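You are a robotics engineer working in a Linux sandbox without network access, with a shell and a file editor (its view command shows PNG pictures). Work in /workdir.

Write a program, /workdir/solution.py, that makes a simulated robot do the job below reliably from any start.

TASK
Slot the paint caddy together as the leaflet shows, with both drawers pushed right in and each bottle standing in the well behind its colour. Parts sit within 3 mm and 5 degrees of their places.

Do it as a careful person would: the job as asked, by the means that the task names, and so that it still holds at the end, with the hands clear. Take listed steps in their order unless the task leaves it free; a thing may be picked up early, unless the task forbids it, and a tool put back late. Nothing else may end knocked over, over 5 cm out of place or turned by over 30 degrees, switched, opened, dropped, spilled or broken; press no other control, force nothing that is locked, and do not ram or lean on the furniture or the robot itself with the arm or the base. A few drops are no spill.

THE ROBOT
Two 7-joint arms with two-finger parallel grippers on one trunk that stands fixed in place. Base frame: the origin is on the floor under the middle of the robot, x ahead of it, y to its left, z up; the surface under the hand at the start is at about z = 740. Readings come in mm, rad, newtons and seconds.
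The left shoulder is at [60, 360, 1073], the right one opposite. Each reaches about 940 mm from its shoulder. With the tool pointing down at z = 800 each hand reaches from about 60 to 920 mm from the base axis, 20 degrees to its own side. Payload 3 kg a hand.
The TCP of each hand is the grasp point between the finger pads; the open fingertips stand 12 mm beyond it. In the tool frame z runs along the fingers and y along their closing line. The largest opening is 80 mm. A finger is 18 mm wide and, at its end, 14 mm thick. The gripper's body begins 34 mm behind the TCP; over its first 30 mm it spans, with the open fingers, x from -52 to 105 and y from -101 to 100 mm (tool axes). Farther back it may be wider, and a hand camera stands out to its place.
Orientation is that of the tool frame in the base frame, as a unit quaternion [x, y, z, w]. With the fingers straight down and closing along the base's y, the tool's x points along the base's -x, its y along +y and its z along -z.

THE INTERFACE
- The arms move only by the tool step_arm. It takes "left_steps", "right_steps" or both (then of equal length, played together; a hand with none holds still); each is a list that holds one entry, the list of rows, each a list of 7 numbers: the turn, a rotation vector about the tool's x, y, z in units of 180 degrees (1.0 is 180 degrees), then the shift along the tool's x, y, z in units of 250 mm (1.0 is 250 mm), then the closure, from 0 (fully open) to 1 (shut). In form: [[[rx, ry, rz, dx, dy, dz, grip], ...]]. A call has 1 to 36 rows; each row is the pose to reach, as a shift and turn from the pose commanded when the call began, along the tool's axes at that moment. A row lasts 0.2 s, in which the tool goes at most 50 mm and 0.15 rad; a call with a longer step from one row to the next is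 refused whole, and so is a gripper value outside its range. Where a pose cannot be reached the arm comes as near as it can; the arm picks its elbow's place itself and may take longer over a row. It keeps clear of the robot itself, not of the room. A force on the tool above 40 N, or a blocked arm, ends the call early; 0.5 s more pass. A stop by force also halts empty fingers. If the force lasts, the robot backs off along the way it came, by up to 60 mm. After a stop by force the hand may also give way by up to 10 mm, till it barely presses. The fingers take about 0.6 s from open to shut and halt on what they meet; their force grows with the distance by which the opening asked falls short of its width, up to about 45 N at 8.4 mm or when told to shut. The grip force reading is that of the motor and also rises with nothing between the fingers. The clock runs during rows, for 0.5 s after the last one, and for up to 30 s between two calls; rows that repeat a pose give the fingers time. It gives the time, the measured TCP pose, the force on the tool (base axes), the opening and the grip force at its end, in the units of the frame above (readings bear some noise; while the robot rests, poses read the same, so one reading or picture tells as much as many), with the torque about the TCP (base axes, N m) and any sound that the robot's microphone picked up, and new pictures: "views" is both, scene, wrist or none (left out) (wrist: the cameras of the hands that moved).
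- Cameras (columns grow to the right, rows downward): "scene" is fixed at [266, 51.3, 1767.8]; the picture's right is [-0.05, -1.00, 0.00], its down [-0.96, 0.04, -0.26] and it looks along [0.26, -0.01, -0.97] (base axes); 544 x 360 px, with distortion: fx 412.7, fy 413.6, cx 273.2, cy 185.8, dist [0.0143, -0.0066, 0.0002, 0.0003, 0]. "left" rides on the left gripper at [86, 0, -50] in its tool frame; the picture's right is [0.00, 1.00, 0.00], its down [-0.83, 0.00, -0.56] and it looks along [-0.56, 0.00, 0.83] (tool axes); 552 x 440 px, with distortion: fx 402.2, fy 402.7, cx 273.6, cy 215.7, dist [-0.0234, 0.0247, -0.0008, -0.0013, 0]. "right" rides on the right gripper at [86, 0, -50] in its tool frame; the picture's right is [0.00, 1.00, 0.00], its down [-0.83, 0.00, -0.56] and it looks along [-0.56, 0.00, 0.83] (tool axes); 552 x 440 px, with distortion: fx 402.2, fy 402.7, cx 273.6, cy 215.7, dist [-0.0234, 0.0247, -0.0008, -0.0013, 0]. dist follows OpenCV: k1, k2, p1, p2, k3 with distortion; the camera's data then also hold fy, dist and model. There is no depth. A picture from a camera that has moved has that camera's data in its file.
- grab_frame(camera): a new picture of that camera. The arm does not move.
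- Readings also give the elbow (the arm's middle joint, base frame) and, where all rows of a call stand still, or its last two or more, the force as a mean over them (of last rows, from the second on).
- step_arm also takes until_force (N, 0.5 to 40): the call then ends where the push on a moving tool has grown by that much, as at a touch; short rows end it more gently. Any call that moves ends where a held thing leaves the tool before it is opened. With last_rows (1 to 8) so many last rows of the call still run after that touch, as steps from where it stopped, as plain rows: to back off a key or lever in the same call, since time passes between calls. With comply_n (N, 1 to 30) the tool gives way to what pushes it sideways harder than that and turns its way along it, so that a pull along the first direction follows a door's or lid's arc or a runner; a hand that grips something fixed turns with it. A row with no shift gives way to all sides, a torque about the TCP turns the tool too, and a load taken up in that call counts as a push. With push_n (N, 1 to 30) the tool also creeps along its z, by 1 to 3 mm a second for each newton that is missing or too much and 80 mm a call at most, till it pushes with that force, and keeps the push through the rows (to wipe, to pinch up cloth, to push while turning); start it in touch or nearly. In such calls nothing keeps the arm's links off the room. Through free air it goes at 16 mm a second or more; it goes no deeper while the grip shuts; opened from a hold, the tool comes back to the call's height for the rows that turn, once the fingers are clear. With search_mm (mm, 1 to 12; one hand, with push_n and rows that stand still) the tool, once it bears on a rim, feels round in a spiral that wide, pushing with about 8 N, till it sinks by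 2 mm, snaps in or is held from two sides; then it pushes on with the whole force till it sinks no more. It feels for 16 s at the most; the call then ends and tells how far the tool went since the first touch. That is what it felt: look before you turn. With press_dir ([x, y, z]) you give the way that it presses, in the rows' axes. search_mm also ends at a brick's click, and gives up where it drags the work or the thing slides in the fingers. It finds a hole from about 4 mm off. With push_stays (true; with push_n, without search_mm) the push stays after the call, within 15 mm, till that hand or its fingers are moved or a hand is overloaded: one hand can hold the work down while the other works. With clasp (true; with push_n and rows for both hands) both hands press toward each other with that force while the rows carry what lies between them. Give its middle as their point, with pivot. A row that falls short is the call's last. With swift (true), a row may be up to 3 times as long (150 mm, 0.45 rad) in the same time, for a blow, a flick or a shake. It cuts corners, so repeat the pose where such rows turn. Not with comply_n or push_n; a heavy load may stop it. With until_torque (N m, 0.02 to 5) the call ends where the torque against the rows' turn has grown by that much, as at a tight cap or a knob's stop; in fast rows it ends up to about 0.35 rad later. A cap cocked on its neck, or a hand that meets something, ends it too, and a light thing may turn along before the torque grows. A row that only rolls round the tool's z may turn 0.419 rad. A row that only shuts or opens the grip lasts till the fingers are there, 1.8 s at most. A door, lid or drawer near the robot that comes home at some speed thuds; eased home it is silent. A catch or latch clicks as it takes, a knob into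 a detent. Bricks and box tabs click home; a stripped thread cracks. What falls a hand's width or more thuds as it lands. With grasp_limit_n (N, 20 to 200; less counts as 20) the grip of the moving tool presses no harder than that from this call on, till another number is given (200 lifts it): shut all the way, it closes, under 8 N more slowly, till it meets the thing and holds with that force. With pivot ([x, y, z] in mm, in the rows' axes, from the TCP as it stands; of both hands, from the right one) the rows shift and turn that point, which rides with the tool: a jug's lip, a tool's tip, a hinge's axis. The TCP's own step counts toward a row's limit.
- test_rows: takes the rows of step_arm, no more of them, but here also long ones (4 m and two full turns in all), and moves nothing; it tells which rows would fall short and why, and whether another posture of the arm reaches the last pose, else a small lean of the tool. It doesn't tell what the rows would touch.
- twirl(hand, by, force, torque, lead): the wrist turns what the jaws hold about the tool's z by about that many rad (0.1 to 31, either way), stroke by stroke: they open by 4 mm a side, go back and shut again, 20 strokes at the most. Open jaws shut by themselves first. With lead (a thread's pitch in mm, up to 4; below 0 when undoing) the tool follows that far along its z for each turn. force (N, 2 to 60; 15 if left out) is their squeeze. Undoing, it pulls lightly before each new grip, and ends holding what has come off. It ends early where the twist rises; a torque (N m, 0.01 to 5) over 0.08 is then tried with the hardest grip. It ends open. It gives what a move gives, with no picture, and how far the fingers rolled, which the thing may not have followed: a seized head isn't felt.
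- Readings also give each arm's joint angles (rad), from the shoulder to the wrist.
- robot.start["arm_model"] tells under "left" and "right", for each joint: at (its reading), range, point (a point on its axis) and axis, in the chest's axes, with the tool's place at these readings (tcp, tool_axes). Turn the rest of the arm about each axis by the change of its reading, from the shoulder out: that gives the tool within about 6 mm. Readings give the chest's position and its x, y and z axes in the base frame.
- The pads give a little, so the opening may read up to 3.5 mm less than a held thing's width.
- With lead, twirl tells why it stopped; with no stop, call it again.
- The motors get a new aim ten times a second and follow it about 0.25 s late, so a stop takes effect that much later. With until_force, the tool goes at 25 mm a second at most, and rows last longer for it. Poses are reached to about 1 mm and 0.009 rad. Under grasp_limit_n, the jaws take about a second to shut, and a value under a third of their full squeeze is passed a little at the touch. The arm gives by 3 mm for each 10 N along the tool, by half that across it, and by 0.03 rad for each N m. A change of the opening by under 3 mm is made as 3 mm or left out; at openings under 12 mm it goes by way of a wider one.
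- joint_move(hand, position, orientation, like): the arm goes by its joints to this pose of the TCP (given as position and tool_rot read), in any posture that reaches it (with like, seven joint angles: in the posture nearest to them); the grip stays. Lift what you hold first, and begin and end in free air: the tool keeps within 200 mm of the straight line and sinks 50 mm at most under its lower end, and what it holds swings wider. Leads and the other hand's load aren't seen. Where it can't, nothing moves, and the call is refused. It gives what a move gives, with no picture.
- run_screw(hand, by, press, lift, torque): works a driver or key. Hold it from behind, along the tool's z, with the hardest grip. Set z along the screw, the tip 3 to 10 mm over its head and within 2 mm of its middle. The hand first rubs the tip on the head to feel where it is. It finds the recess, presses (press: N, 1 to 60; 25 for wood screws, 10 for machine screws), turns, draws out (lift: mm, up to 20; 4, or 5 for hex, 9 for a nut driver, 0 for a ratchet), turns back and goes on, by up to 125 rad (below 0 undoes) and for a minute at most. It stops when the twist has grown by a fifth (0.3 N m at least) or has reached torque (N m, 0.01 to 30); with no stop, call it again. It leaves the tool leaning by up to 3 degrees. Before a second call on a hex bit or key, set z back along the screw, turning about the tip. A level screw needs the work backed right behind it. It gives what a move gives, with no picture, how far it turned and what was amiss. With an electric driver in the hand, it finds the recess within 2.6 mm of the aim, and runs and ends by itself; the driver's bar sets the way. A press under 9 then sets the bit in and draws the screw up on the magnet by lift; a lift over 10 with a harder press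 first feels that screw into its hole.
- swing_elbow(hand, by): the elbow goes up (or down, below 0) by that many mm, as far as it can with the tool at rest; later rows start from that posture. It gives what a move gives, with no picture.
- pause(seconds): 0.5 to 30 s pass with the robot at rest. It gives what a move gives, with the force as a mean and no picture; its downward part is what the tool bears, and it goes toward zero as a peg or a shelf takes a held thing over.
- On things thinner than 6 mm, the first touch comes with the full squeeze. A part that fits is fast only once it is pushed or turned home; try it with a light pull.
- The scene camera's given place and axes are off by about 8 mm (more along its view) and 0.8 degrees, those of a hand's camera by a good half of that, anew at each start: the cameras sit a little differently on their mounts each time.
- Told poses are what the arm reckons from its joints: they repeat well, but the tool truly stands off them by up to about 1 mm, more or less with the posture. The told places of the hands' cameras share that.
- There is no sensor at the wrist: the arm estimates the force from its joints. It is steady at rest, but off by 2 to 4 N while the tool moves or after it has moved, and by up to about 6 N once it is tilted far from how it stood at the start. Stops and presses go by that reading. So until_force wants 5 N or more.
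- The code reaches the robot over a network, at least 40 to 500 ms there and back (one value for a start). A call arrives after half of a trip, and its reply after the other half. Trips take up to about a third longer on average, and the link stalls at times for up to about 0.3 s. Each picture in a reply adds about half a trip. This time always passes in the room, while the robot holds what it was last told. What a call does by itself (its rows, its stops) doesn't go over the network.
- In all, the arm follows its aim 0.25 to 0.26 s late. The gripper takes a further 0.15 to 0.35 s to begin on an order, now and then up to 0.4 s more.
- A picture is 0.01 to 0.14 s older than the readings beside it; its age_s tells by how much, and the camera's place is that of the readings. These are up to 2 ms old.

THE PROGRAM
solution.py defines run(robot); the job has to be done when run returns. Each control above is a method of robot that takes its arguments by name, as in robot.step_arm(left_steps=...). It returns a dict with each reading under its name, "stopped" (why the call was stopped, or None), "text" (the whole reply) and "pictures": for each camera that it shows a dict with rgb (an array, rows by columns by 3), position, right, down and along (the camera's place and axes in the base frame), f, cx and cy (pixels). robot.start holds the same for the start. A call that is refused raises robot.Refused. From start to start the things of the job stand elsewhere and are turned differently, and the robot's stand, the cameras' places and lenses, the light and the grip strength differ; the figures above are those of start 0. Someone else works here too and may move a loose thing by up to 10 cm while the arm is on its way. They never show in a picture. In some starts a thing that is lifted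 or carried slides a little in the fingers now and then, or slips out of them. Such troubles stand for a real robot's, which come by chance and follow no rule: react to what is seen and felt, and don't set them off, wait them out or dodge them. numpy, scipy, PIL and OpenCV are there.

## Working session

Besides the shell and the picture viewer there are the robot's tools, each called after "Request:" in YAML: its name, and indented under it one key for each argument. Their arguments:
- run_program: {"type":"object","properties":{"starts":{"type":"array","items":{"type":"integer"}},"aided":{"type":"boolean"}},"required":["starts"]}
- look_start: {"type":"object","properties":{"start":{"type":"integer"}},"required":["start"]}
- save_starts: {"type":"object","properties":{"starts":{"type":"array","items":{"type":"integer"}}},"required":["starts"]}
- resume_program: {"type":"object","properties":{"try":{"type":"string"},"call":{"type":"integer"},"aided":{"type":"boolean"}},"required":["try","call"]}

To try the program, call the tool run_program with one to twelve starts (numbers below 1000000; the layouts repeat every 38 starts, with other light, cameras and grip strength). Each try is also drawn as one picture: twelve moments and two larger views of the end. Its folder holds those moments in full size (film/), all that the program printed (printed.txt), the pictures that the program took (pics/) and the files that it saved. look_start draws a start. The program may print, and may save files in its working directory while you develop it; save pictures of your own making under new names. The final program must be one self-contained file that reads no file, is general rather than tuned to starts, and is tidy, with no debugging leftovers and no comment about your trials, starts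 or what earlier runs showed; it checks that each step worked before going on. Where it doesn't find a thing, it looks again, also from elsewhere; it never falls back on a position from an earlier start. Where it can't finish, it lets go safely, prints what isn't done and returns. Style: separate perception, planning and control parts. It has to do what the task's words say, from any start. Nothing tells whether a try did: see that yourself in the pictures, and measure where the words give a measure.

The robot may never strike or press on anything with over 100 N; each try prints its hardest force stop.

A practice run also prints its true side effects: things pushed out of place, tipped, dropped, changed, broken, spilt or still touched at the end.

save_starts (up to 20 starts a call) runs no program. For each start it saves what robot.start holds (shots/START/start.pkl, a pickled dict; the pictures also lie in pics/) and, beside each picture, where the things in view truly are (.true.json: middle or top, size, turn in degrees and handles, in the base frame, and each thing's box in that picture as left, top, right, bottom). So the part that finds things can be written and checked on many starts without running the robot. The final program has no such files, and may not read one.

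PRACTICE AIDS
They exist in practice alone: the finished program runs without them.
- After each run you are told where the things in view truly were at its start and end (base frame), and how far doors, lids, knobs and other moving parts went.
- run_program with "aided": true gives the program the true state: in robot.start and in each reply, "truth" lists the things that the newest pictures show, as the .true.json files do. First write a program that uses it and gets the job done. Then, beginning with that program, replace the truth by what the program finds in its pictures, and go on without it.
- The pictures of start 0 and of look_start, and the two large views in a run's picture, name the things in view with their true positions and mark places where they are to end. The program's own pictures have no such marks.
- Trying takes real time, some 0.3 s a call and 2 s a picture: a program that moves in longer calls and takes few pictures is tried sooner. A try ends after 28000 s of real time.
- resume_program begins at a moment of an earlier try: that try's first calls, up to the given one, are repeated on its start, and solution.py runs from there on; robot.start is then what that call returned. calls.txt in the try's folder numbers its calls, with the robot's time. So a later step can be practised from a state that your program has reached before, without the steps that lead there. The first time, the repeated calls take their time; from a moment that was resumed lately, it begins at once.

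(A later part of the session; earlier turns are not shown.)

View /workdir/tmp/b.png

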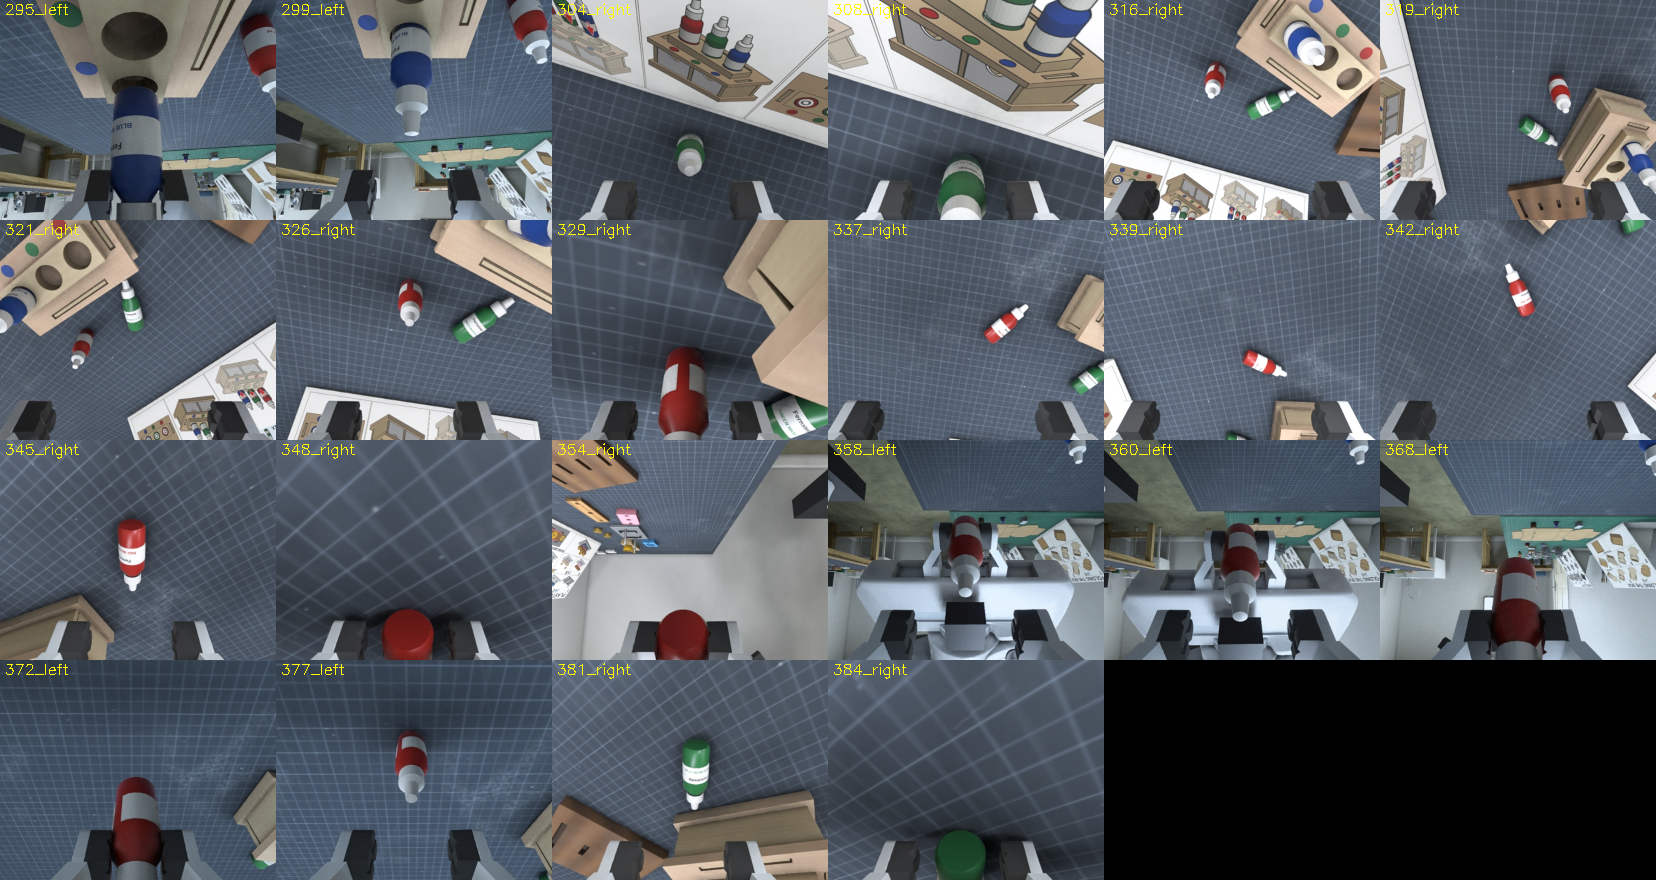

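Request:
run_program:
  starts: [500048,500049,500050,500051,500052,500053,500054,500055,500056,500057,500058,500059]

```text
start 500048: the program ran to its end; ended at 770 s after 378 calls; force stops 0; side effects: none; picture: runs/055_start500048/film.png
truly, at the start (base frame, mm): slotted caddy base middle [802.0, -62.0, 748.0], turned -179.0 degrees; short upright panel middle [705.0, 165.0, 778.0], turned -111.0 degrees; short upright panel middle [744.0, 150.0, 778.0], turned -111.0 degrees; short upright panel middle [784.0, 135.0, 778.0], turned -111.0 degrees; long back panel middle [823.0, 120.0, 778.0], turned -111.0 degrees; caddy top middle [880.0, -257.0, 751.0], turned -91.0 degrees; small caddy drawer middle [705.0, -202.0, 761.0], turned -90.0 degrees; small caddy drawer middle [750.0, -344.0, 761.0], turned 4.0 degrees; sealed red wash middle [663.0, -288.0, 779.0], turned 77.0 degrees; sealed green wash middle [902.0, 105.0, 779.0], turned -125.0 degrees; sealed blue wash middle [616.0, -119.0, 779.0], turned -163.0 degrees; panel holder middle [764.0, 143.0, 748.0], turned -111.0 degrees; pink mould half middle [730.0, 410.0, 749.0], turned -97.0 degrees
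truly, at the end (base frame, mm): slotted caddy base middle [587.0, 19.0, 748.0], turned -91.0 degrees; short upright panel middle [582.0, -47.0, 778.0], turned -1.0 degrees; long back panel middle [621.0, 18.0, 778.0], turned 89.0 degrees; caddy top middle [588.0, 19.0, 812.0], turned -91.0 degrees; sealed red wash middle [585.0, 58.0, 849.0], turned 161.0 degrees; sealed green wash middle [584.0, 19.0, 849.0], turned 158.0 degrees; sealed blue wash middle [584.0, -19.0, 849.0], turned 92.0 degrees
third short panel: the short panel has slipped out of the fingers
The caddy is put together.

start 500049: the program did not end by itself; ended at 320 s after 179 calls; force stops 0; side effects: none; picture: runs/055_start500049/film.png
truly, at the start (base frame, mm): slotted caddy base middle [533.0, 19.0, 748.0], turned -38.0 degrees; short upright panel middle [574.0, 196.0, 778.0], turned -86.0 degrees; short upright panel middle [615.0, 199.0, 778.0], turned -86.0 degrees; short upright panel middle [657.0, 202.0, 778.0], turned -86.0 degrees; long back panel middle [699.0, 205.0, 778.0], turned -86.0 degrees; caddy top middle [710.0, -285.0, 751.0], turned -111.0 degrees; small caddy drawer middle [560.0, -139.0, 761.0], turned -56.0 degrees; small caddy drawer middle [583.0, -262.0, 761.0], turned -120.0 degrees; sealed red wash middle [733.0, 63.0, 779.0], turned 131.0 degrees; sealed green wash middle [497.0, 139.0, 779.0], turned 19.0 degrees; sealed blue wash middle [755.0, 128.0, 779.0], turned 99.0 degrees; panel holder middle [636.0, 201.0, 748.0], turned -86.0 degrees; pink mould half middle [580.0, 460.0, 749.0], turned -97.0 degrees; clamp bar middle [680.0, 425.0, 745.0], turned -87.0 degrees; paint caddy leaflet middle [905.0, -70.0, 873.0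], turned -93.0 degrees
truly, at the end (base frame, mm): slotted caddy base middle [481.0, 0.0, 748.0], turned -89.0 degrees; short upright panel middle [477.0, 0.0, 778.0], turned -179.0 degrees; short upright panel middle [479.0, -66.0, 778.0], turned 1.0 degrees; short upright panel middle [475.0, 66.0, 778.0], turned 2.0 degrees; long back panel middle [514.0, 1.0, 778.0], turned -89.0 degrees; caddy top middle [481.0, 0.0, 811.0], turned -88.0 degrees; small caddy drawer middle [560.0, -139.0, 761.0], turned -56.0 degrees; small caddy drawer middle [582.0, -251.0, 773.0], turned -134.0 degrees; sealed red wash middle [733.0, 63.0, 779.0], turned 131.0 degrees; sealed green wash middle [497.0, 139.0, 779.0], turned 19.0 degrees; sealed blue wash middle [755.0, 128.0, 779.0], turned 99.0 degrees; paint caddy leaflet middle [905.0, -70.0, 873.0], turned -93.0 degrees
top: the fingers did not get hold of the top
first drawer: the drawer has slipped out of the fingers

start 500050: the program ran to its end; ended at 969 s after 451 calls; force stops 0; side effects: none; picture: runs/055_start500050/film.png
truly, at the start (base frame, mm): slotted caddy base middle [669.0, -67.0, 748.0], turned -10.0 degrees; short upright panel middle [602.0, 105.0, 778.0], turned -67.0 degrees; short upright panel middle [641.0, 121.0, 778.0], turned -67.0 degrees; short upright panel middle [679.0, 137.0, 778.0], turned -67.0 degrees; long back panel middle [718.0, 153.0, 778.0], turned -67.0 degrees; caddy top middle [739.0, -317.0, 751.0], turned -77.0 degrees; small caddy drawer middle [496.0, -186.0, 761.0], turned 179.0 degrees; small caddy drawer middle [573.0, -428.0, 761.0], turned -76.0 degrees; sealed red wash middle [686.0, -167.0, 779.0], turned -160.0 degrees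; sealed green wash middle [530.0, -66.0, 779.0], turned 165.0 degrees; sealed blue wash middle [784.0, -122.0, 779.0], turned -105.0 degrees; clamp bar middle [680.0, 325.0, 745.0], turned -87.0 degrees; panel holder middle [660.0, 129.0, 748.0], turned -67.0 degrees; pink mould half middle [580.0, 360.0, 749.0], turned -97.0 degrees; sealed casting stone tub middle [950.0, 205.0, 813.0], turned -98.0 degrees; brass thumb nut middle [739.0, 505.0, 747.0], turned 90.0 degrees
truly, at the end (base frame, mm): slotted caddy base middle [484.0, -21.0, 748.0], turned -89.0 degrees; short upright panel middle [479.0, 45.0, 778.0], turned 2.0 degrees; short upright panel middle [483.0, -86.0, 778.0], turned 1.0 degrees; long back panel middle [518.0, -20.0, 778.0], turned -89.0 degrees; caddy top middle [485.0, -20.0, 812.0], turned -88.0 degrees; sealed red wash middle [480.0, 18.0, 849.0], turned -77.0 degrees; sealed green wash middle [482.0, -21.0, 848.0], turned 95.0 degrees; sealed blue wash middle [483.0, -59.0, 849.0], turned -130.0 degrees; pink mould half middle [580.0, 360.0, 749.0], turned -97.0 degrees; model barrel middle [475.0, -765.0, 752.0], turned -90.0 degrees
top: the base is not to be seen
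first drawer: the drawer has slipped out of the fingers
first drawer: the drawer has slipped out of the fingers
green bottle: the green bottle has slipped out of the fingers
The caddy is put together.

start 500051: the program ran to its end; ended at 620 s after 318 calls; force stops 0; side effects: none; picture: runs/055_start500051/film.png
truly, at the start (base frame, mm): slotted caddy base middle [693.0, 59.0, 748.0], turned 88.0 degrees; short upright panel middle [626.0, 324.0, 778.0], turned -103.0 degrees; short upright panel middle [667.0, 314.0, 778.0], turned -103.0 degrees; short upright panel middle [708.0, 305.0, 778.0], turned -103.0 degrees; long back panel middle [749.0, 295.0, 778.0], turned -103.0 degrees; caddy top middle [767.0, -189.0, 751.0], turned -94.0 degrees; small caddy drawer middle [568.0, -93.0, 761.0], turned -76.0 degrees; small caddy drawer middle [628.0, -230.0, 761.0], turned -89.0 degrees; sealed red wash middle [778.0, 96.0, 779.0], turned -165.0 degrees; sealed green wash middle [702.0, 179.0, 779.0], turned 45.0 degrees; sealed blue wash middle [522.0, 48.0, 779.0], turned -77.0 degrees; panel holder middle [687.0, 309.0, 748.0], turned -103.0 degrees; pink mould half middle [630.0, 560.0, 749.0], turned -97.0 degrees; clamp bar middle [730.0, 525.0, 745.0], turned -87.0 degrees
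truly, at the end (base frame, mm): slotted caddy base middle [665.0, 61.0, 748.0], turned -88.0 degrees; short upright panel middle [661.0, 61.0, 778.0], turned 2.0 degrees; short upright panel middle [658.0, 126.0, 778.0], turned 2.0 degrees; short upright panel middle [664.0, -5.0, 778.0], turned 2.0 degrees; long back panel middle [698.0, 62.0, 778.0], turned -88.0 degrees; caddy top middle [665.0, 61.0, 812.0], turned -88.0 degrees; small caddy drawer middle [660.0, 94.0, 777.0], turned -88.0 degrees; small caddy drawer middle [663.0, 28.0, 777.0], turned -88.0 degrees; sealed red wash middle [661.0, 98.0, 849.0], turned -77.0 degrees; sealed green wash middle [662.0, 60.0, 849.0], turned 33.0 degrees; sealed blue wash middle [663.0, 22.0, 849.0], turned -117.0 degrees; model barrel middle [525.0, -565.0, 752.0], turned -90.0 degrees; brown box left front ear middle [514.0, -664.0, 741.0], turned to -0.0 degrees (shut 90.0, open 0.0); figurine middle [615.0, -555.0, 753.0], turned -75.0 degrees; pink mould half middle [630.0, 560.0, 749.0], turned -97.0 degrees; brown box left side middle [601.0, -664.0, 741.0], turned to -0.0 degrees (shut 90.0, open 0.0)
truly, parts that move: brown box left front ear turns from 90 (shut) to 0 (open) degrees: -0 at the start, -0 to -0 on the way, -0 at the end; brown box left side turns from 90 (shut) to 0 (open) degrees: -0 at the start, -0 to -0 on the way, -0 at the end; brown box inner wall turns from 90 (shut) to 0 (open) degrees: -0 at the start, -0 to -0 on the way, -0 at the end
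The caddy is put together.

start 500052: the program ran to its end; ended at 499 s after 278 calls; force stops 0; side effects: none; picture: runs/055_start500052/film.png
truly, at the start (base frame, mm): slotted caddy base middle [723.0, -113.0, 748.0], turned -88.0 degrees; short upright panel middle [606.0, 134.0, 778.0], turned -90.0 degrees; short upright panel middle [648.0, 134.0, 778.0], turned -90.0 degrees; short upright panel middle [690.0, 134.0, 778.0], turned -90.0 degrees; long back panel middle [732.0, 135.0, 778.0], turned -90.0 degrees; caddy top middle [766.0, -425.0, 751.0], turned -82.0 degrees; small caddy drawer middle [539.0, -273.0, 761.0], turned 33.0 degrees; small caddy drawer middle [624.0, -436.0, 761.0], turned 173.0 degrees; sealed red wash middle [807.0, -80.0, 779.0], turned -28.0 degrees; sealed green wash middle [508.0, -151.0, 779.0], turned 36.0 degrees; sealed blue wash middle [630.0, 20.0, 779.0], turned 137.0 degrees; panel holder middle [669.0, 134.0, 748.0], turned -90.0 degrees; pink mould half middle [630.0, 360.0, 749.0], turned -97.0 degrees; clamp bar middle [730.0, 325.0, 745.0], turned -87.0 degrees; mould clamp base middle [675.0, 540.0, 774.0], turned -90.0 degrees
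truly, at the end (base frame, mm): slotted caddy base middle [704.0, -77.0, 748.0], turned -62.0 degrees; short upright panel middle [701.0, -79.0, 778.0], turned -153.0 degrees; short upright panel middle [670.0, -21.0, 778.0], turned 28.0 degrees; short upright panel middle [732.0, -137.0, 778.0], turned -152.0 degrees; long back panel middle [733.0, -62.0, 778.0], turned -62.0 degrees; caddy top middle [705.0, -77.0, 811.0], turned -62.0 degrees; small caddy drawer middle [686.0, -50.0, 777.0], turned -62.0 degrees; small caddy drawer middle [717.0, -108.0, 777.0], turned -62.0 degrees; sealed red wash middle [683.0, -45.0, 848.0], turned -107.0 degrees; sealed green wash middle [701.0, -79.0, 848.0], turned 156.0 degrees; sealed blue wash middle [719.0, -113.0, 848.0], turned -3.0 degrees; pink mould half middle [630.0, 360.0, 749.0], turned -97.0 degrees; mould clamp base middle [675.0, 540.0, 774.0], turned -90.0 degrees
The caddy is put together.

start 500053: the program ran to its end; ended at 841 s after 404 calls; force stops 0; side effects: none; picture: runs/055_start500053/film.png
truly, at the start (base frame, mm): slotted caddy base middle [731.0, -90.0, 748.0], turned -92.0 degrees; short upright panel middle [576.0, 145.0, 778.0], turned -85.0 degrees; short upright panel middle [618.0, 149.0, 778.0], turned -85.0 degrees; short upright panel middle [659.0, 153.0, 778.0], turned -85.0 degrees; long back panel middle [701.0, 157.0, 778.0], turned -85.0 degrees; caddy top middle [571.0, -47.0, 751.0], turned 58.0 degrees; small caddy drawer middle [611.0, -236.0, 761.0], turned -4.0 degrees; small caddy drawer middle [749.0, -367.0, 761.0], turned -82.0 degrees; sealed red wash middle [787.0, -249.0, 779.0], turned 22.0 degrees; sealed green wash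 middle [809.0, -65.0, 779.0], turned -80.0 degrees; sealed blue wash middle [819.0, -296.0, 779.0], turned 159.0 degrees; panel holder middle [638.0, 151.0, 748.0], turned -85.0 degrees; model barrel middle [575.0, -715.0, 752.0], turned -90.0 degrees; figurine middle [665.0, -705.0, 753.0], turned -75.0 degrees; pink mould half middle [680.0, 410.0, 749.0], turned -97.0 degrees
truly, at the end (base frame, mm): slotted caddy base middle [644.0, -81.0, 748.0], turned -105.0 degrees; short upright panel middle [640.0, -80.0, 778.0], turned 165.0 degrees; short upright panel middle [657.0, -16.0, 778.0], turned -15.0 degrees; short upright panel middle [624.0, -144.0, 778.0], turned -14.0 degrees; long back panel middle [676.0, -90.0, 778.0], turned -105.0 degrees; caddy top middle [644.0, -81.0, 812.0], turned -105.0 degrees; small caddy drawer middle [649.0, -48.0, 777.0], turned -105.0 degrees; small caddy drawer middle [633.0, -112.0, 777.0], turned -105.0 degrees; sealed red wash middle [650.0, -43.0, 848.0], turned 98.0 degrees; sealed green wash middle [641.0, -80.0, 848.0], turned 136.0 degrees; sealed blue wash middle [632.0, -117.0, 849.0], turned 171.0 degrees; pink mould half middle [680.0, 410.0, 749.0], turned -97.0 degrees; model barrel middle [575.0, -715.0, 752.0], turned -90.0 degrees
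first drawer: the drawer has slipped out of the fingers
first drawer: the drawer has slipped out of the fingers
first drawer: the drawer has slipped out of the fingers
The caddy is put together.

start 500054: the program ran to its end; ended at 745 s after 318 calls; force stops 0; side effects: none; picture: runs/055_start500054/film.png
truly, at the start (base frame, mm): slotted caddy base middle [709.0, -35.0, 748.0], turned -125.0 degrees; short upright panel middle [588.0, 193.0, 778.0], turned -91.0 degrees; short upright panel middle [630.0, 192.0, 778.0], turned -91.0 degrees; short upright panel middle [672.0, 191.0, 778.0], turned -91.0 degrees; long back panel middle [714.0, 191.0, 778.0], turned -91.0 degrees; caddy top middle [757.0, -300.0, 751.0], turned 84.0 degrees; small caddy drawer middle [657.0, -173.0, 761.0], turned 89.0 degrees; small caddy drawer middle [476.0, -287.0, 761.0], turned -108.0 degrees; sealed red wash middle [451.0, -13.0, 779.0], turned 91.0 degrees; sealed green wash middle [811.0, 250.0, 779.0], turned 56.0 degrees; sealed blue wash middle [656.0, 84.0, 779.0], turned -87.0 degrees; panel holder middle [651.0, 192.0, 748.0], turned -91.0 degrees; pink mould half middle [580.0, 460.0, 749.0], turned -97.0 degrees; clamp bar middle [680.0, 425.0, 745.0], turned -87.0 degrees
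truly, at the end (base frame, mm): slotted caddy base middle [664.0, -40.0, 748.0], turned -91.0 degrees; short upright panel middle [660.0, -40.0, 778.0], turned -1.0 degrees; short upright panel middle [659.0, -106.0, 778.0], turned -1.0 degrees; short upright panel middle [661.0, 26.0, 778.0], turned -1.0 degrees; long back panel middle [697.0, -40.0, 778.0], turned -91.0 degrees; caddy top middle [665.0, -40.0, 811.0], turned -91.0 degrees; small caddy drawer middle [661.0, -7.0, 777.0], turned -91.0 degrees; small caddy drawer middle [661.0, -73.0, 777.0], turned -91.0 degrees; sealed red wash middle [662.0, -2.0, 848.0], turned 0.0 degrees; sealed green wash middle [661.0, -40.0, 848.0], turned -32.0 degrees; sealed blue wash middle [660.0, -79.0, 848.0], turned -56.0 degrees; pink mould half middle [580.0, 460.0, 749.0], turned -97.0 degrees; model barrel middle [475.0, -665.0, 752.0], turned -90.0 degrees; figurine middle [565.0, -655.0, 753.0], turned -75.0 degrees; mould clamp base middle [625.0, 640.0, 774.0], turned -90.0 degrees; clamp bar middle [680.0, 425.0, 745.0], turned -87.0 degrees
truly, parts that move: brown box left front ear turns from 90 (shut) to 0 (open) degrees: -0 at the start, -0 to -0 on the way, -0 at the end
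placing of the base: the drawer has slipped out of the fingers
first drawer: the drawer has slipped out of the fingers
The caddy is put together.

start 500055: the program ran to its end; ended at 657 s after 336 calls; force stops 0; side effects: none; picture: runs/055_start500055/film.png
truly, at the start (base frame, mm): slotted caddy base middle [687.0, 65.0, 748.0], turned -167.0 degrees; short upright panel middle [651.0, 281.0, 778.0], turned -106.0 degrees; short upright panel middle [691.0, 269.0, 778.0], turned -106.0 degrees; short upright panel middle [732.0, 258.0, 778.0], turned -106.0 degrees; long back panel middle [772.0, 246.0, 778.0], turned -106.0 degrees; caddy top middle [756.0, -121.0, 751.0], turned -84.0 degrees; small caddy drawer middle [620.0, -104.0, 761.0], turned 18.0 degrees; small caddy drawer middle [526.0, -240.0, 761.0], turned 37.0 degrees; sealed red wash middle [474.0, 20.0, 779.0], turned -99.0 degrees; sealed green wash middle [570.0, 118.0, 779.0], turned -77.0 degrees; sealed blue wash middle [521.0, -67.0, 779.0], turned 47.0 degrees; panel holder middle [711.0, 264.0, 748.0], turned -106.0 degrees; pink mould half middle [580.0, 510.0, 749.0], turned -97.0 degrees; clamp bar middle [680.0, 475.0, 745.0], turned -87.0 degrees
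truly, at the end (base frame, mm): slotted caddy base middle [682.0, 62.0, 748.0], turned -89.0 degrees; short upright panel middle [678.0, 62.0, 778.0], turned 1.0 degrees; short upright panel middle [678.0, 128.0, 778.0], turned 1.0 degrees; short upright panel middle [679.0, -4.0, 778.0], turned 1.0 degrees; long back panel middle [716.0, 62.0, 778.0], turned -89.0 degrees; caddy top middle [683.0, 62.0, 812.0], turned -89.0 degrees; small caddy drawer middle [679.0, 95.0, 777.0], turned -89.0 degrees; small caddy drawer middle [680.0, 29.0, 777.0], turned -89.0 degrees; sealed red wash middle [678.0, 99.0, 849.0], turned 168.0 degrees; sealed green wash middle [679.0, 62.0, 848.0], turned -166.0 degrees; sealed blue wash middle [680.0, 24.0, 849.0], turned 6.0 degrees; model barrel middle [475.0, -615.0, 752.0], turned -90.0 degrees; pink mould half middle [580.0, 510.0, 749.0], turned -97.0 degrees; figurine middle [565.0, -605.0, 753.0], turned -75.0 degrees; brown box left front ear middle [464.0, -715.0, 741.0], turned to -0.0 degrees (shut 90.0, open 0.0); model altar middle [655.0, -610.0, 750.0], turned -99.0 degrees
truly, parts that move: brown box left front ear turns from 90 (shut) to 0 (open) degrees: -0 at the start, -0 to -0 on the way, -0 at the end
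The caddy is put together.

start 500056: the program ran to its end; ended at 610 s after 308 calls; force stops 0; side effects: none; picture: runs/055_start500056/film.png
truly, at the start (base frame, mm): slotted caddy base middle [566.0, -77.0, 748.0], turned 74.0 degrees; short upright panel middle [602.0, 156.0, 778.0], turned -95.0 degrees; short upright panel middle [643.0, 152.0, 778.0], turned -95.0 degrees; short upright panel middle [685.0, 148.0, 778.0], turned -95.0 degrees; long back panel middle [727.0, 144.0, 778.0], turned -95.0 degrees; caddy top middle [697.0, -302.0, 751.0], turned 5.0 degrees; small caddy drawer middle [567.0, -226.0, 761.0], turned 86.0 degrees; small caddy drawer middle [435.0, -271.0, 761.0], turned 29.0 degrees; sealed red wash middle [702.0, -163.0, 779.0], turned 35.0 degrees; sealed green wash middle [708.0, -63.0, 779.0], turned -72.0 degrees; sealed blue wash middle [776.0, 23.0, 779.0], turned 76.0 degrees; panel holder middle [664.0, 150.0, 748.0], turned -95.0 degrees; clamp bar middle [680.0, 375.0, 745.0], turned -87.0 degrees; pink mould half middle [580.0, 410.0, 749.0], turned -97.0 degrees; sealed casting stone tub middle [950.0, 255.0, 813.0], turned -98.0 degrees
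truly, at the end (base frame, mm): slotted caddy base middle [582.0, -81.0, 748.0], turned -104.0 degrees; short upright panel middle [563.0, -144.0, 778.0], turned -14.0 degrees; long back panel middle [615.0, -89.0, 778.0], turned -104.0 degrees; caddy top middle [583.0, -81.0, 812.0], turned -104.0 degrees; sealed red wash middle [589.0, -42.0, 849.0], turned 101.0 degrees; sealed green wash middle [580.0, -79.0, 849.0], turned -145.0 degrees; sealed blue wash middle [570.0, -116.0, 849.0], turned -27.0 degrees; pink mould half middle [580.0, 410.0, 749.0], turned -97.0 degrees; model barrel middle [475.0, -715.0, 752.0], turned -90.0 degrees; mould clamp base middle [625.0, 590.0, 774.0], turned -90.0 degrees; figurine middle [565.0, -705.0, 753.0], turned -75.0 degrees; clamp bar middle [680.0, 375.0, 745.0], turned -87.0 degrees
The caddy is put together.

start 500057: the program ran to its end; ended at 618 s after 330 calls; force stops 0; side effects: none; picture: runs/055_start500057/film.png
truly, at the start (base frame, mm): slotted caddy base middle [809.0, 132.0, 748.0], turned -61.0 degrees; short upright panel middle [685.0, 317.0, 778.0], turned -88.0 degrees; short upright panel middle [727.0, 318.0, 778.0], turned -88.0 degrees; short upright panel middle [769.0, 320.0, 778.0], turned -88.0 degrees; long back panel middle [810.0, 321.0, 778.0], turned -88.0 degrees; caddy top middle [912.0, -238.0, 751.0], turned -47.0 degrees; small caddy drawer middle [719.0, -68.0, 761.0], turned 171.0 degrees; small caddy drawer middle [607.0, -186.0, 761.0], turned -78.0 degrees; sealed red wash middle [797.0, -113.0, 779.0], turned 154.0 degrees; sealed green wash middle [670.0, 31.0, 779.0], turned 140.0 degrees; sealed blue wash middle [847.0, -1.0, 779.0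], turned -25.0 degrees; panel holder middle [748.0, 319.0, 748.0], turned -88.0 degrees; pink mould half middle [680.0, 560.0, 749.0], turned -97.0 degrees
truly, at the end (base frame, mm): slotted caddy base middle [543.0, 164.0, 748.0], turned -44.0 degrees; short upright panel middle [493.0, 207.0, 778.0], turned 46.0 degrees; short upright panel middle [589.0, 116.0, 778.0], turned 46.0 degrees; long back panel middle [566.0, 188.0, 778.0], turned -44.0 degrees; caddy top middle [544.0, 164.0, 811.0], turned -44.0 degrees; sealed red wash middle [513.0, 188.0, 848.0], turned 110.0 degrees; sealed green wash middle [541.0, 160.0, 848.0], turned 93.0 degrees; sealed blue wash middle [569.0, 136.0, 848.0], turned -51.0 degrees; model barrel middle [575.0, -565.0, 752.0], turned -90.0 degrees; brown box left front ear middle [564.0, -664.0, 741.0], turned to -0.0 degrees (shut 90.0, open 0.0); figurine middle [665.0, -555.0, 753.0], turned -75.0 degrees
truly, parts that move: brown box left front ear turns from 90 (shut) to 0 (open) degrees: -0 at the start, -0 to -0 on the way, -0 at the end; brown box left side turns from 90 (shut) to 0 (open) degrees: -0 at the start, -0 to -0 on the way, -0 at the end; brown box left back ear turns from 90 (shut) to 0 (open) degrees: 0 at the start, 0 to 0 on the way, 0 at the end
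third short panel: the short panel has slipped out of the fingers
The caddy is put together.

start 500058: the program ran to its end; ended at 603 s after 297 calls; force stops 0; side effects: none; picture: runs/055_start500058/film.png
truly, at the start (base frame, mm): slotted caddy base middle [667.0, -29.0, 748.0], turned 16.0 degrees; short upright panel middle [584.0, 208.0, 778.0], turned -75.0 degrees; short upright panel middle [625.0, 219.0, 778.0], turned -75.0 degrees; short upright panel middle [666.0, 230.0, 778.0], turned -75.0 degrees; long back panel middle [706.0, 240.0, 778.0], turned -75.0 degrees; caddy top middle [816.0, -339.0, 751.0], turned -35.0 degrees; small caddy drawer middle [581.0, -157.0, 761.0], turned 86.0 degrees; small caddy drawer middle [571.0, -313.0, 761.0], turned -110.0 degrees; sealed red wash middle [780.0, -145.0, 779.0], turned -26.0 degrees; sealed green wash middle [792.0, -28.0, 779.0], turned 140.0 degrees; sealed blue wash middle [724.0, -148.0, 779.0], turned -175.0 degrees; panel holder middle [645.0, 224.0, 748.0], turned -75.0 degrees; clamp bar middle [680.0, 425.0, 745.0], turned -87.0 degrees; pink mould half middle [580.0, 460.0, 749.0], turned -97.0 degrees; sealed casting stone tub middle [950.0, 305.0, 813.0], turned -98.0 degrees
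truly, at the end (base frame, mm): slotted caddy base middle [666.0, 20.0, 748.0], turned -74.0 degrees; short upright panel middle [662.0, 19.0, 778.0], turned -164.0 degrees; short upright panel middle [644.0, 82.0, 778.0], turned 16.0 degrees; short upright panel middle [681.0, -44.0, 778.0], turned 16.0 degrees; long back panel middle [698.0, 30.0, 778.0], turned -74.0 degrees; caddy top middle [666.0, 21.0, 812.0], turned -74.0 degrees; small caddy drawer middle [672.0, -12.0, 777.0], turned -74.0 degrees; small caddy drawer middle [653.0, 51.0, 777.0], turned -74.0 degrees; sealed red wash middle [652.0, 56.0, 848.0], turned 81.0 degrees; sealed green wash middle [663.0, 19.0, 848.0], turned 66.0 degrees; sealed blue wash middle [673.0, -17.0, 848.0], turned -9.0 degrees; pink mould half middle [580.0, 460.0, 749.0], turned -97.0 degrees; model barrel middle [475.0, -665.0, 752.0], turned -90.0 degrees; figurine middle [565.0, -655.0, 753.0], turned -75.0 degrees; mould clamp base middle [625.0, 640.0, 774.0], turned -90.0 degrees; clamp bar middle [680.0, 425.0, 745.0], turned -87.0 degrees
The caddy is put together.

start 500059: the program ran to its end; ended at 3579 s after 1548 calls; force stops 0; side effects: none; picture: runs/055_start500059/film.png
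truly, at the start (base frame, mm): slotted caddy base middle [655.0, -26.0, 748.0], turned -115.0 degrees; short upright panel middle [593.0, 174.0, 778.0], turned -64.0 degrees; short upright panel middle [631.0, 192.0, 778.0], turned -64.0 degrees; short upright panel middle [668.0, 210.0, 778.0], turned -64.0 degrees; long back panel middle [706.0, 229.0, 778.0], turned -64.0 degrees; caddy top middle [713.0, -205.0, 751.0], turned 92.0 degrees; small caddy drawer middle [561.0, -177.0, 761.0], turned -17.0 degrees; small caddy drawer middle [603.0, -269.0, 761.0], turned -78.0 degrees; sealed red wash middle [465.0, -289.0, 779.0], turned -127.0 degrees; sealed green wash middle [422.0, 134.0, 779.0], turned -85.0 degrees; sealed blue wash middle [466.0, -153.0, 779.0], turned -34.0 degrees; panel holder middle [649.0, 201.0, 748.0], turned -64.0 degrees; paint caddy leaflet middle [893.0, -104.0, 873.0], turned -89.0 degrees; clamp bar middle [680.0, 425.0, 745.0], turned -87.0 degrees; sealed casting stone tub middle [950.0, 305.0, 813.0], turned -98.0 degrees; pink mould half middle [580.0, 460.0, 749.0], turned -97.0 degrees
truly, at the end (base frame, mm): slotted caddy base middle [684.0, -20.0, 748.0], turned -91.0 degrees; short upright panel middle [680.0, -19.0, 778.0], turned -1.0 degrees; short upright panel middle [682.0, 46.0, 778.0], turned -1.0 degrees; short upright panel middle [679.0, -85.0, 778.0], turned -1.0 degrees; long back panel middle [718.0, -20.0, 778.0], turned -91.0 degrees; caddy top middle [685.0, -19.0, 812.0], turned -91.0 degrees; small caddy drawer middle [681.0, -52.0, 777.0], turned -91.0 degrees; small caddy drawer middle [682.0, 13.0, 777.0], turned -91.0 degrees; sealed red wash middle [682.0, 19.0, 849.0], turned -174.0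 degrees; sealed green wash middle [422.0, 134.0, 779.0], turned -85.0 degrees; sealed blue wash middle [680.0, -57.0, 849.0], turned -79.0 degrees; pink mould half middle [580.0, 460.0, 749.0], turned -97.0 degrees; model barrel middle [475.0, -665.0, 752.0], turned -90.0 degrees; figurine middle [565.0, -655.0, 753.0], turned -75.0 degrees; clamp bar middle [680.0, 425.0, 745.0], turned -87.0 degrees; brown box left front ear middle [464.0, -764.0, 741.0], turned to -0.0 degrees (shut 90.0, open 0.0)
truly, parts that move: brown box left front ear turns from 90 (shut) to 0 (open) degrees: -0 at the start, -0 to -0 on the way, -0 at the end
first drawer: the drawer has slipped out of the fingers
green bottle: no green bottle is ready to be taken
green bottle: no green bottle is ready to be taken
green bottle: no green bottle is ready to be taken
green bottle: no green bottle is ready to be taken
green bottle: no green bottle is ready to be taken
green bottle: no green bottle is ready to be taken
green bottle: no green bottle is ready to be taken
green bottle: no green bottle is ready to be taken
green bottle: no green bottle is ready to be taken
green bottle: no green bottle is ready to be taken
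green bottle: no green bottle is ready to be taken
green bottle: no green bottle is ready to be taken
green bottle: no green bottle is ready to be taken
green bottle: no green bottle is ready to be taken
green bottle: no green bottle is ready to be taken
green bottle: no green bottle is ready to be taken
green bottle: no green bottle is ready to be taken
green bottle: no green bottle is ready to be taken
green bottle: no green bottle is ready to be taken
green bottle: no green bottle is ready to be taken
green bottle: no green bottle is ready to be taken
green bottle: no green bottle is ready to be taken
green bottle: no green bottle is ready to be taken
green bottle: no green bottle is ready to be taken
Not done: green bottle
```

Request:
run_program:
  starts: [500060,500061]

```text
start 500060: the program ran to its end; ended at 667 s after 357 calls; force stops 0; side effects: none; picture: runs/056_start500060/film.png
truly, at the start (base frame, mm): slotted caddy base middle [622.0, -44.0, 748.0], turned -3.0 degrees; short upright panel middle [605.0, 221.0, 778.0], turned -99.0 degrees; short upright panel middle [647.0, 214.0, 778.0], turned -99.0 degrees; short upright panel middle [688.0, 207.0, 778.0], turned -99.0 degrees; long back panel middle [730.0, 201.0, 778.0], turned -99.0 degrees; caddy top middle [770.0, -317.0, 751.0], turned 2.0 degrees; small caddy drawer middle [605.0, -175.0, 761.0], turned 11.0 degrees; small caddy drawer middle [591.0, -270.0, 761.0], turned -70.0 degrees; sealed red wash middle [801.0, -73.0, 779.0], turned -77.0 degrees; sealed green wash middle [816.0, 54.0, 779.0], turned 13.0 degrees; sealed blue wash middle [743.0, -93.0, 779.0], turned -95.0 degrees; panel holder middle [667.0, 211.0, 748.0], turned -99.0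 degrees; clamp bar middle [730.0, 425.0, 745.0], turned -87.0 degrees; pink mould half middle [630.0, 460.0, 749.0], turned -97.0 degrees; sealed casting stone tub middle [1000.0, 305.0, 813.0], turned -98.0 degrees
truly, at the end (base frame, mm): slotted caddy base middle [585.0, -19.0, 748.0], turned -88.0 degrees; short upright panel middle [580.0, 47.0, 778.0], turned 2.0 degrees; short upright panel middle [584.0, -85.0, 778.0], turned 2.0 degrees; long back panel middle [619.0, -18.0, 778.0], turned -88.0 degrees; caddy top middle [586.0, -19.0, 812.0], turned -88.0 degrees; sealed red wash middle [582.0, 20.0, 849.0], turned 179.0 degrees; sealed green wash middle [582.0, -19.0, 849.0], turned -51.0 degrees; sealed blue wash middle [584.0, -57.0, 849.0], turned 27.0 degrees; model barrel middle [525.0, -665.0, 752.0], turned -90.0 degrees; pink mould half middle [630.0, 460.0, 749.0], turned -97.0 degrees; figurine middle [615.0, -655.0, 753.0], turned -75.0 degrees
first drawer: the drawer has slipped out of the fingers
blue bottle: the blue bottle has slipped out of the fingers
The caddy is put together.

start 500061: the program ran to its end; ended at 607 s after 339 calls; force stops 0; side effects: none; picture: runs/056_start500061/film.png
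truly, at the start (base frame, mm): slotted caddy base middle [700.0, -13.0, 748.0], turned -120.0 degrees; short upright panel middle [552.0, 228.0, 778.0], turned -95.0 degrees; short upright panel middle [594.0, 224.0, 778.0], turned -95.0 degrees; short upright panel middle [636.0, 220.0, 778.0], turned -95.0 degrees; long back panel middle [678.0, 216.0, 778.0], turned -95.0 degrees; caddy top middle [739.0, -313.0, 751.0], turned 102.0 degrees; small caddy drawer middle [548.0, -186.0, 761.0], turned -168.0 degrees; small caddy drawer middle [565.0, -279.0, 761.0], turned -70.0 degrees; sealed red wash middle [748.0, 124.0, 779.0], turned 172.0 degrees; sealed green wash middle [577.0, -67.0, 779.0], turned -131.0 degrees; sealed blue wash middle [800.0, -138.0, 779.0], turned -73.0 degrees; panel holder middle [615.0, 222.0, 748.0], turned -95.0 degrees; pink mould half middle [580.0, 460.0, 749.0], turned -97.0 degrees; clamp bar middle [680.0, 425.0, 745.0], turned -87.0 degrees
truly, at the end (base frame, mm): slotted caddy base middle [465.0, 102.0, 748.0], turned -45.0 degrees; short upright panel middle [463.0, 100.0, 778.0], turned 44.0 degrees; short upright panel middle [509.0, 53.0, 778.0], turned -135.0 degrees; short upright panel middle [416.0, 147.0, 778.0], turned 45.0 degrees; long back panel middle [489.0, 126.0, 778.0], turned -45.0 degrees; caddy top middle [466.0, 103.0, 812.0], turned -45.0 degrees; small caddy drawer middle [440.0, 124.0, 777.0], turned -45.0 degrees; small caddy drawer middle [486.0, 77.0, 777.0], turned -45.0 degrees; sealed red wash middle [437.0, 127.0, 848.0], turned 128.0 degrees; sealed green wash middle [463.0, 100.0, 848.0], turned -174.0 degrees; sealed blue wash middle [490.0, 73.0, 848.0], turned -89.0 degrees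; pink mould half middle [580.0, 460.0, 749.0], turned -97.0 degrees; model barrel middle [475.0, -665.0, 752.0], turned -90.0 degrees; figurine middle [565.0, -655.0, 753.0], turned -75.0 degrees; mould clamp base middle [625.0, 640.0, 774.0], turned -90.0 degrees; clamp bar middle [680.0, 425.0, 745.0], turned -87.0 degrees
top: the top has been moved
top: the top has been moved
top: the top has slipped out of the fingers
The caddy is put together.
```

```bash
cd /workdir && ls -la runs/055_start500049 && cat runs/055_start500049/printed.txt && tail -22 runs/055_start500049/calls.txt && ls runs/055_start500049/pics | grep png | sort -n | tail -8; ls runs/055_start500059/pics | grep png | sort -n | head -24 | tr '\n' ' '; free -m; cat dev/build.py
```

```text
total 1668
drwxr-xr-x   4 agent agent    4096 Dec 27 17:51 .
drwxr-xr-x 261 agent agent   12288 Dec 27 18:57 ..
-rw-r--r--   1 agent agent    3719 Jan  1  1970 calls.txt
drwxr-xr-x   2 agent agent    4096 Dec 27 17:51 film
-rw-r--r--   1 agent agent 1535599 Jan  1  1970 film.png
drwxr-xr-x   2 agent agent    4096 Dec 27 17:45 pics
-rw-r--r--   1 agent agent     101 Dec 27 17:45 printed.txt
-rw-r--r--   1 agent agent  137939 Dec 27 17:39 solution.py
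top: the fingers did not get hold of the top
first drawer: the drawer has slipped out of the fingers
158 282.4 s grab_frame
159 283.9 s step_arm
160 285.9 s step_arm
161 287.2 s step_arm
162 287.3 s grab_frame
163 289.0 s step_arm
164 291.8 s step_arm
165 292.0 s grab_frame
166 293.1 s step_arm
167 297.3 s step_arm
168 297.4 s grab_frame
169 299.5 s step_arm
170 300.7 s step_arm
171 302.2 s step_arm
172 303.8 s step_arm
173 305.3 s step_arm
174 310.4 s step_arm
175 310.5 s grab_frame
176 314.0 s step_arm
177 314.1 s grab_frame
178 319.8 s step_arm
179 320.0 s grab_frame
184_right.png
189_right.png
193_right.png
196_right.png
200_right.png
207_right.png
210_right.png
212_right.png
000_left.png 000_right.png 000_scene.png 005_right.png 007_right.png 009_right.png 015_left.png 017_left.png 020_left.png 024_left.png 026_left.png 029_left.png 032_left.png 038_right.png 041_right.png 045_right.png 049_right.png 053_right.png 057_right.png 060_right.png 065_left.png 069_left.png 072_left.png 076_left.png                total        used        free      shared  buff/cache   available
Mem:            3984         380        3495          13         360        3604
Swap:              0           0           0
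# build.py [run call [extra.py]] : dev build, optionally resuming
import sys,glob,pickle,base64,zlib
src=''.join(open(f).read() for f in sorted(glob.glob('/workdir/src/*.py'))); hooks=open('/workdir/dev/hooks.py').read()
a=[x for x in sys.argv[1:] if not x.endswith('.py')]; extra=''.join(open(x).read() for x in sys.argv[1:] if x.endswith('.py'))
if a:
    rec=pickle.load(open(glob.glob(f'/workdir/runs/{a[0]}*')[0]+'/rec.pkl','rb')); n=int(a[1]); enc=lambda o:base64.b64encode(zlib.compress(pickle.dumps(o)))
    st=rec['states'].get(n) or [v[13] for v in rec['views'] if v[2]==n][0]
    hooks=hooks.replace('RESUME = None',f'RESUME = ({n},{enc(st)},{enc(rec["static"])})')
open('/workdir/solution.py','w').write(src+hooks+extra)
```

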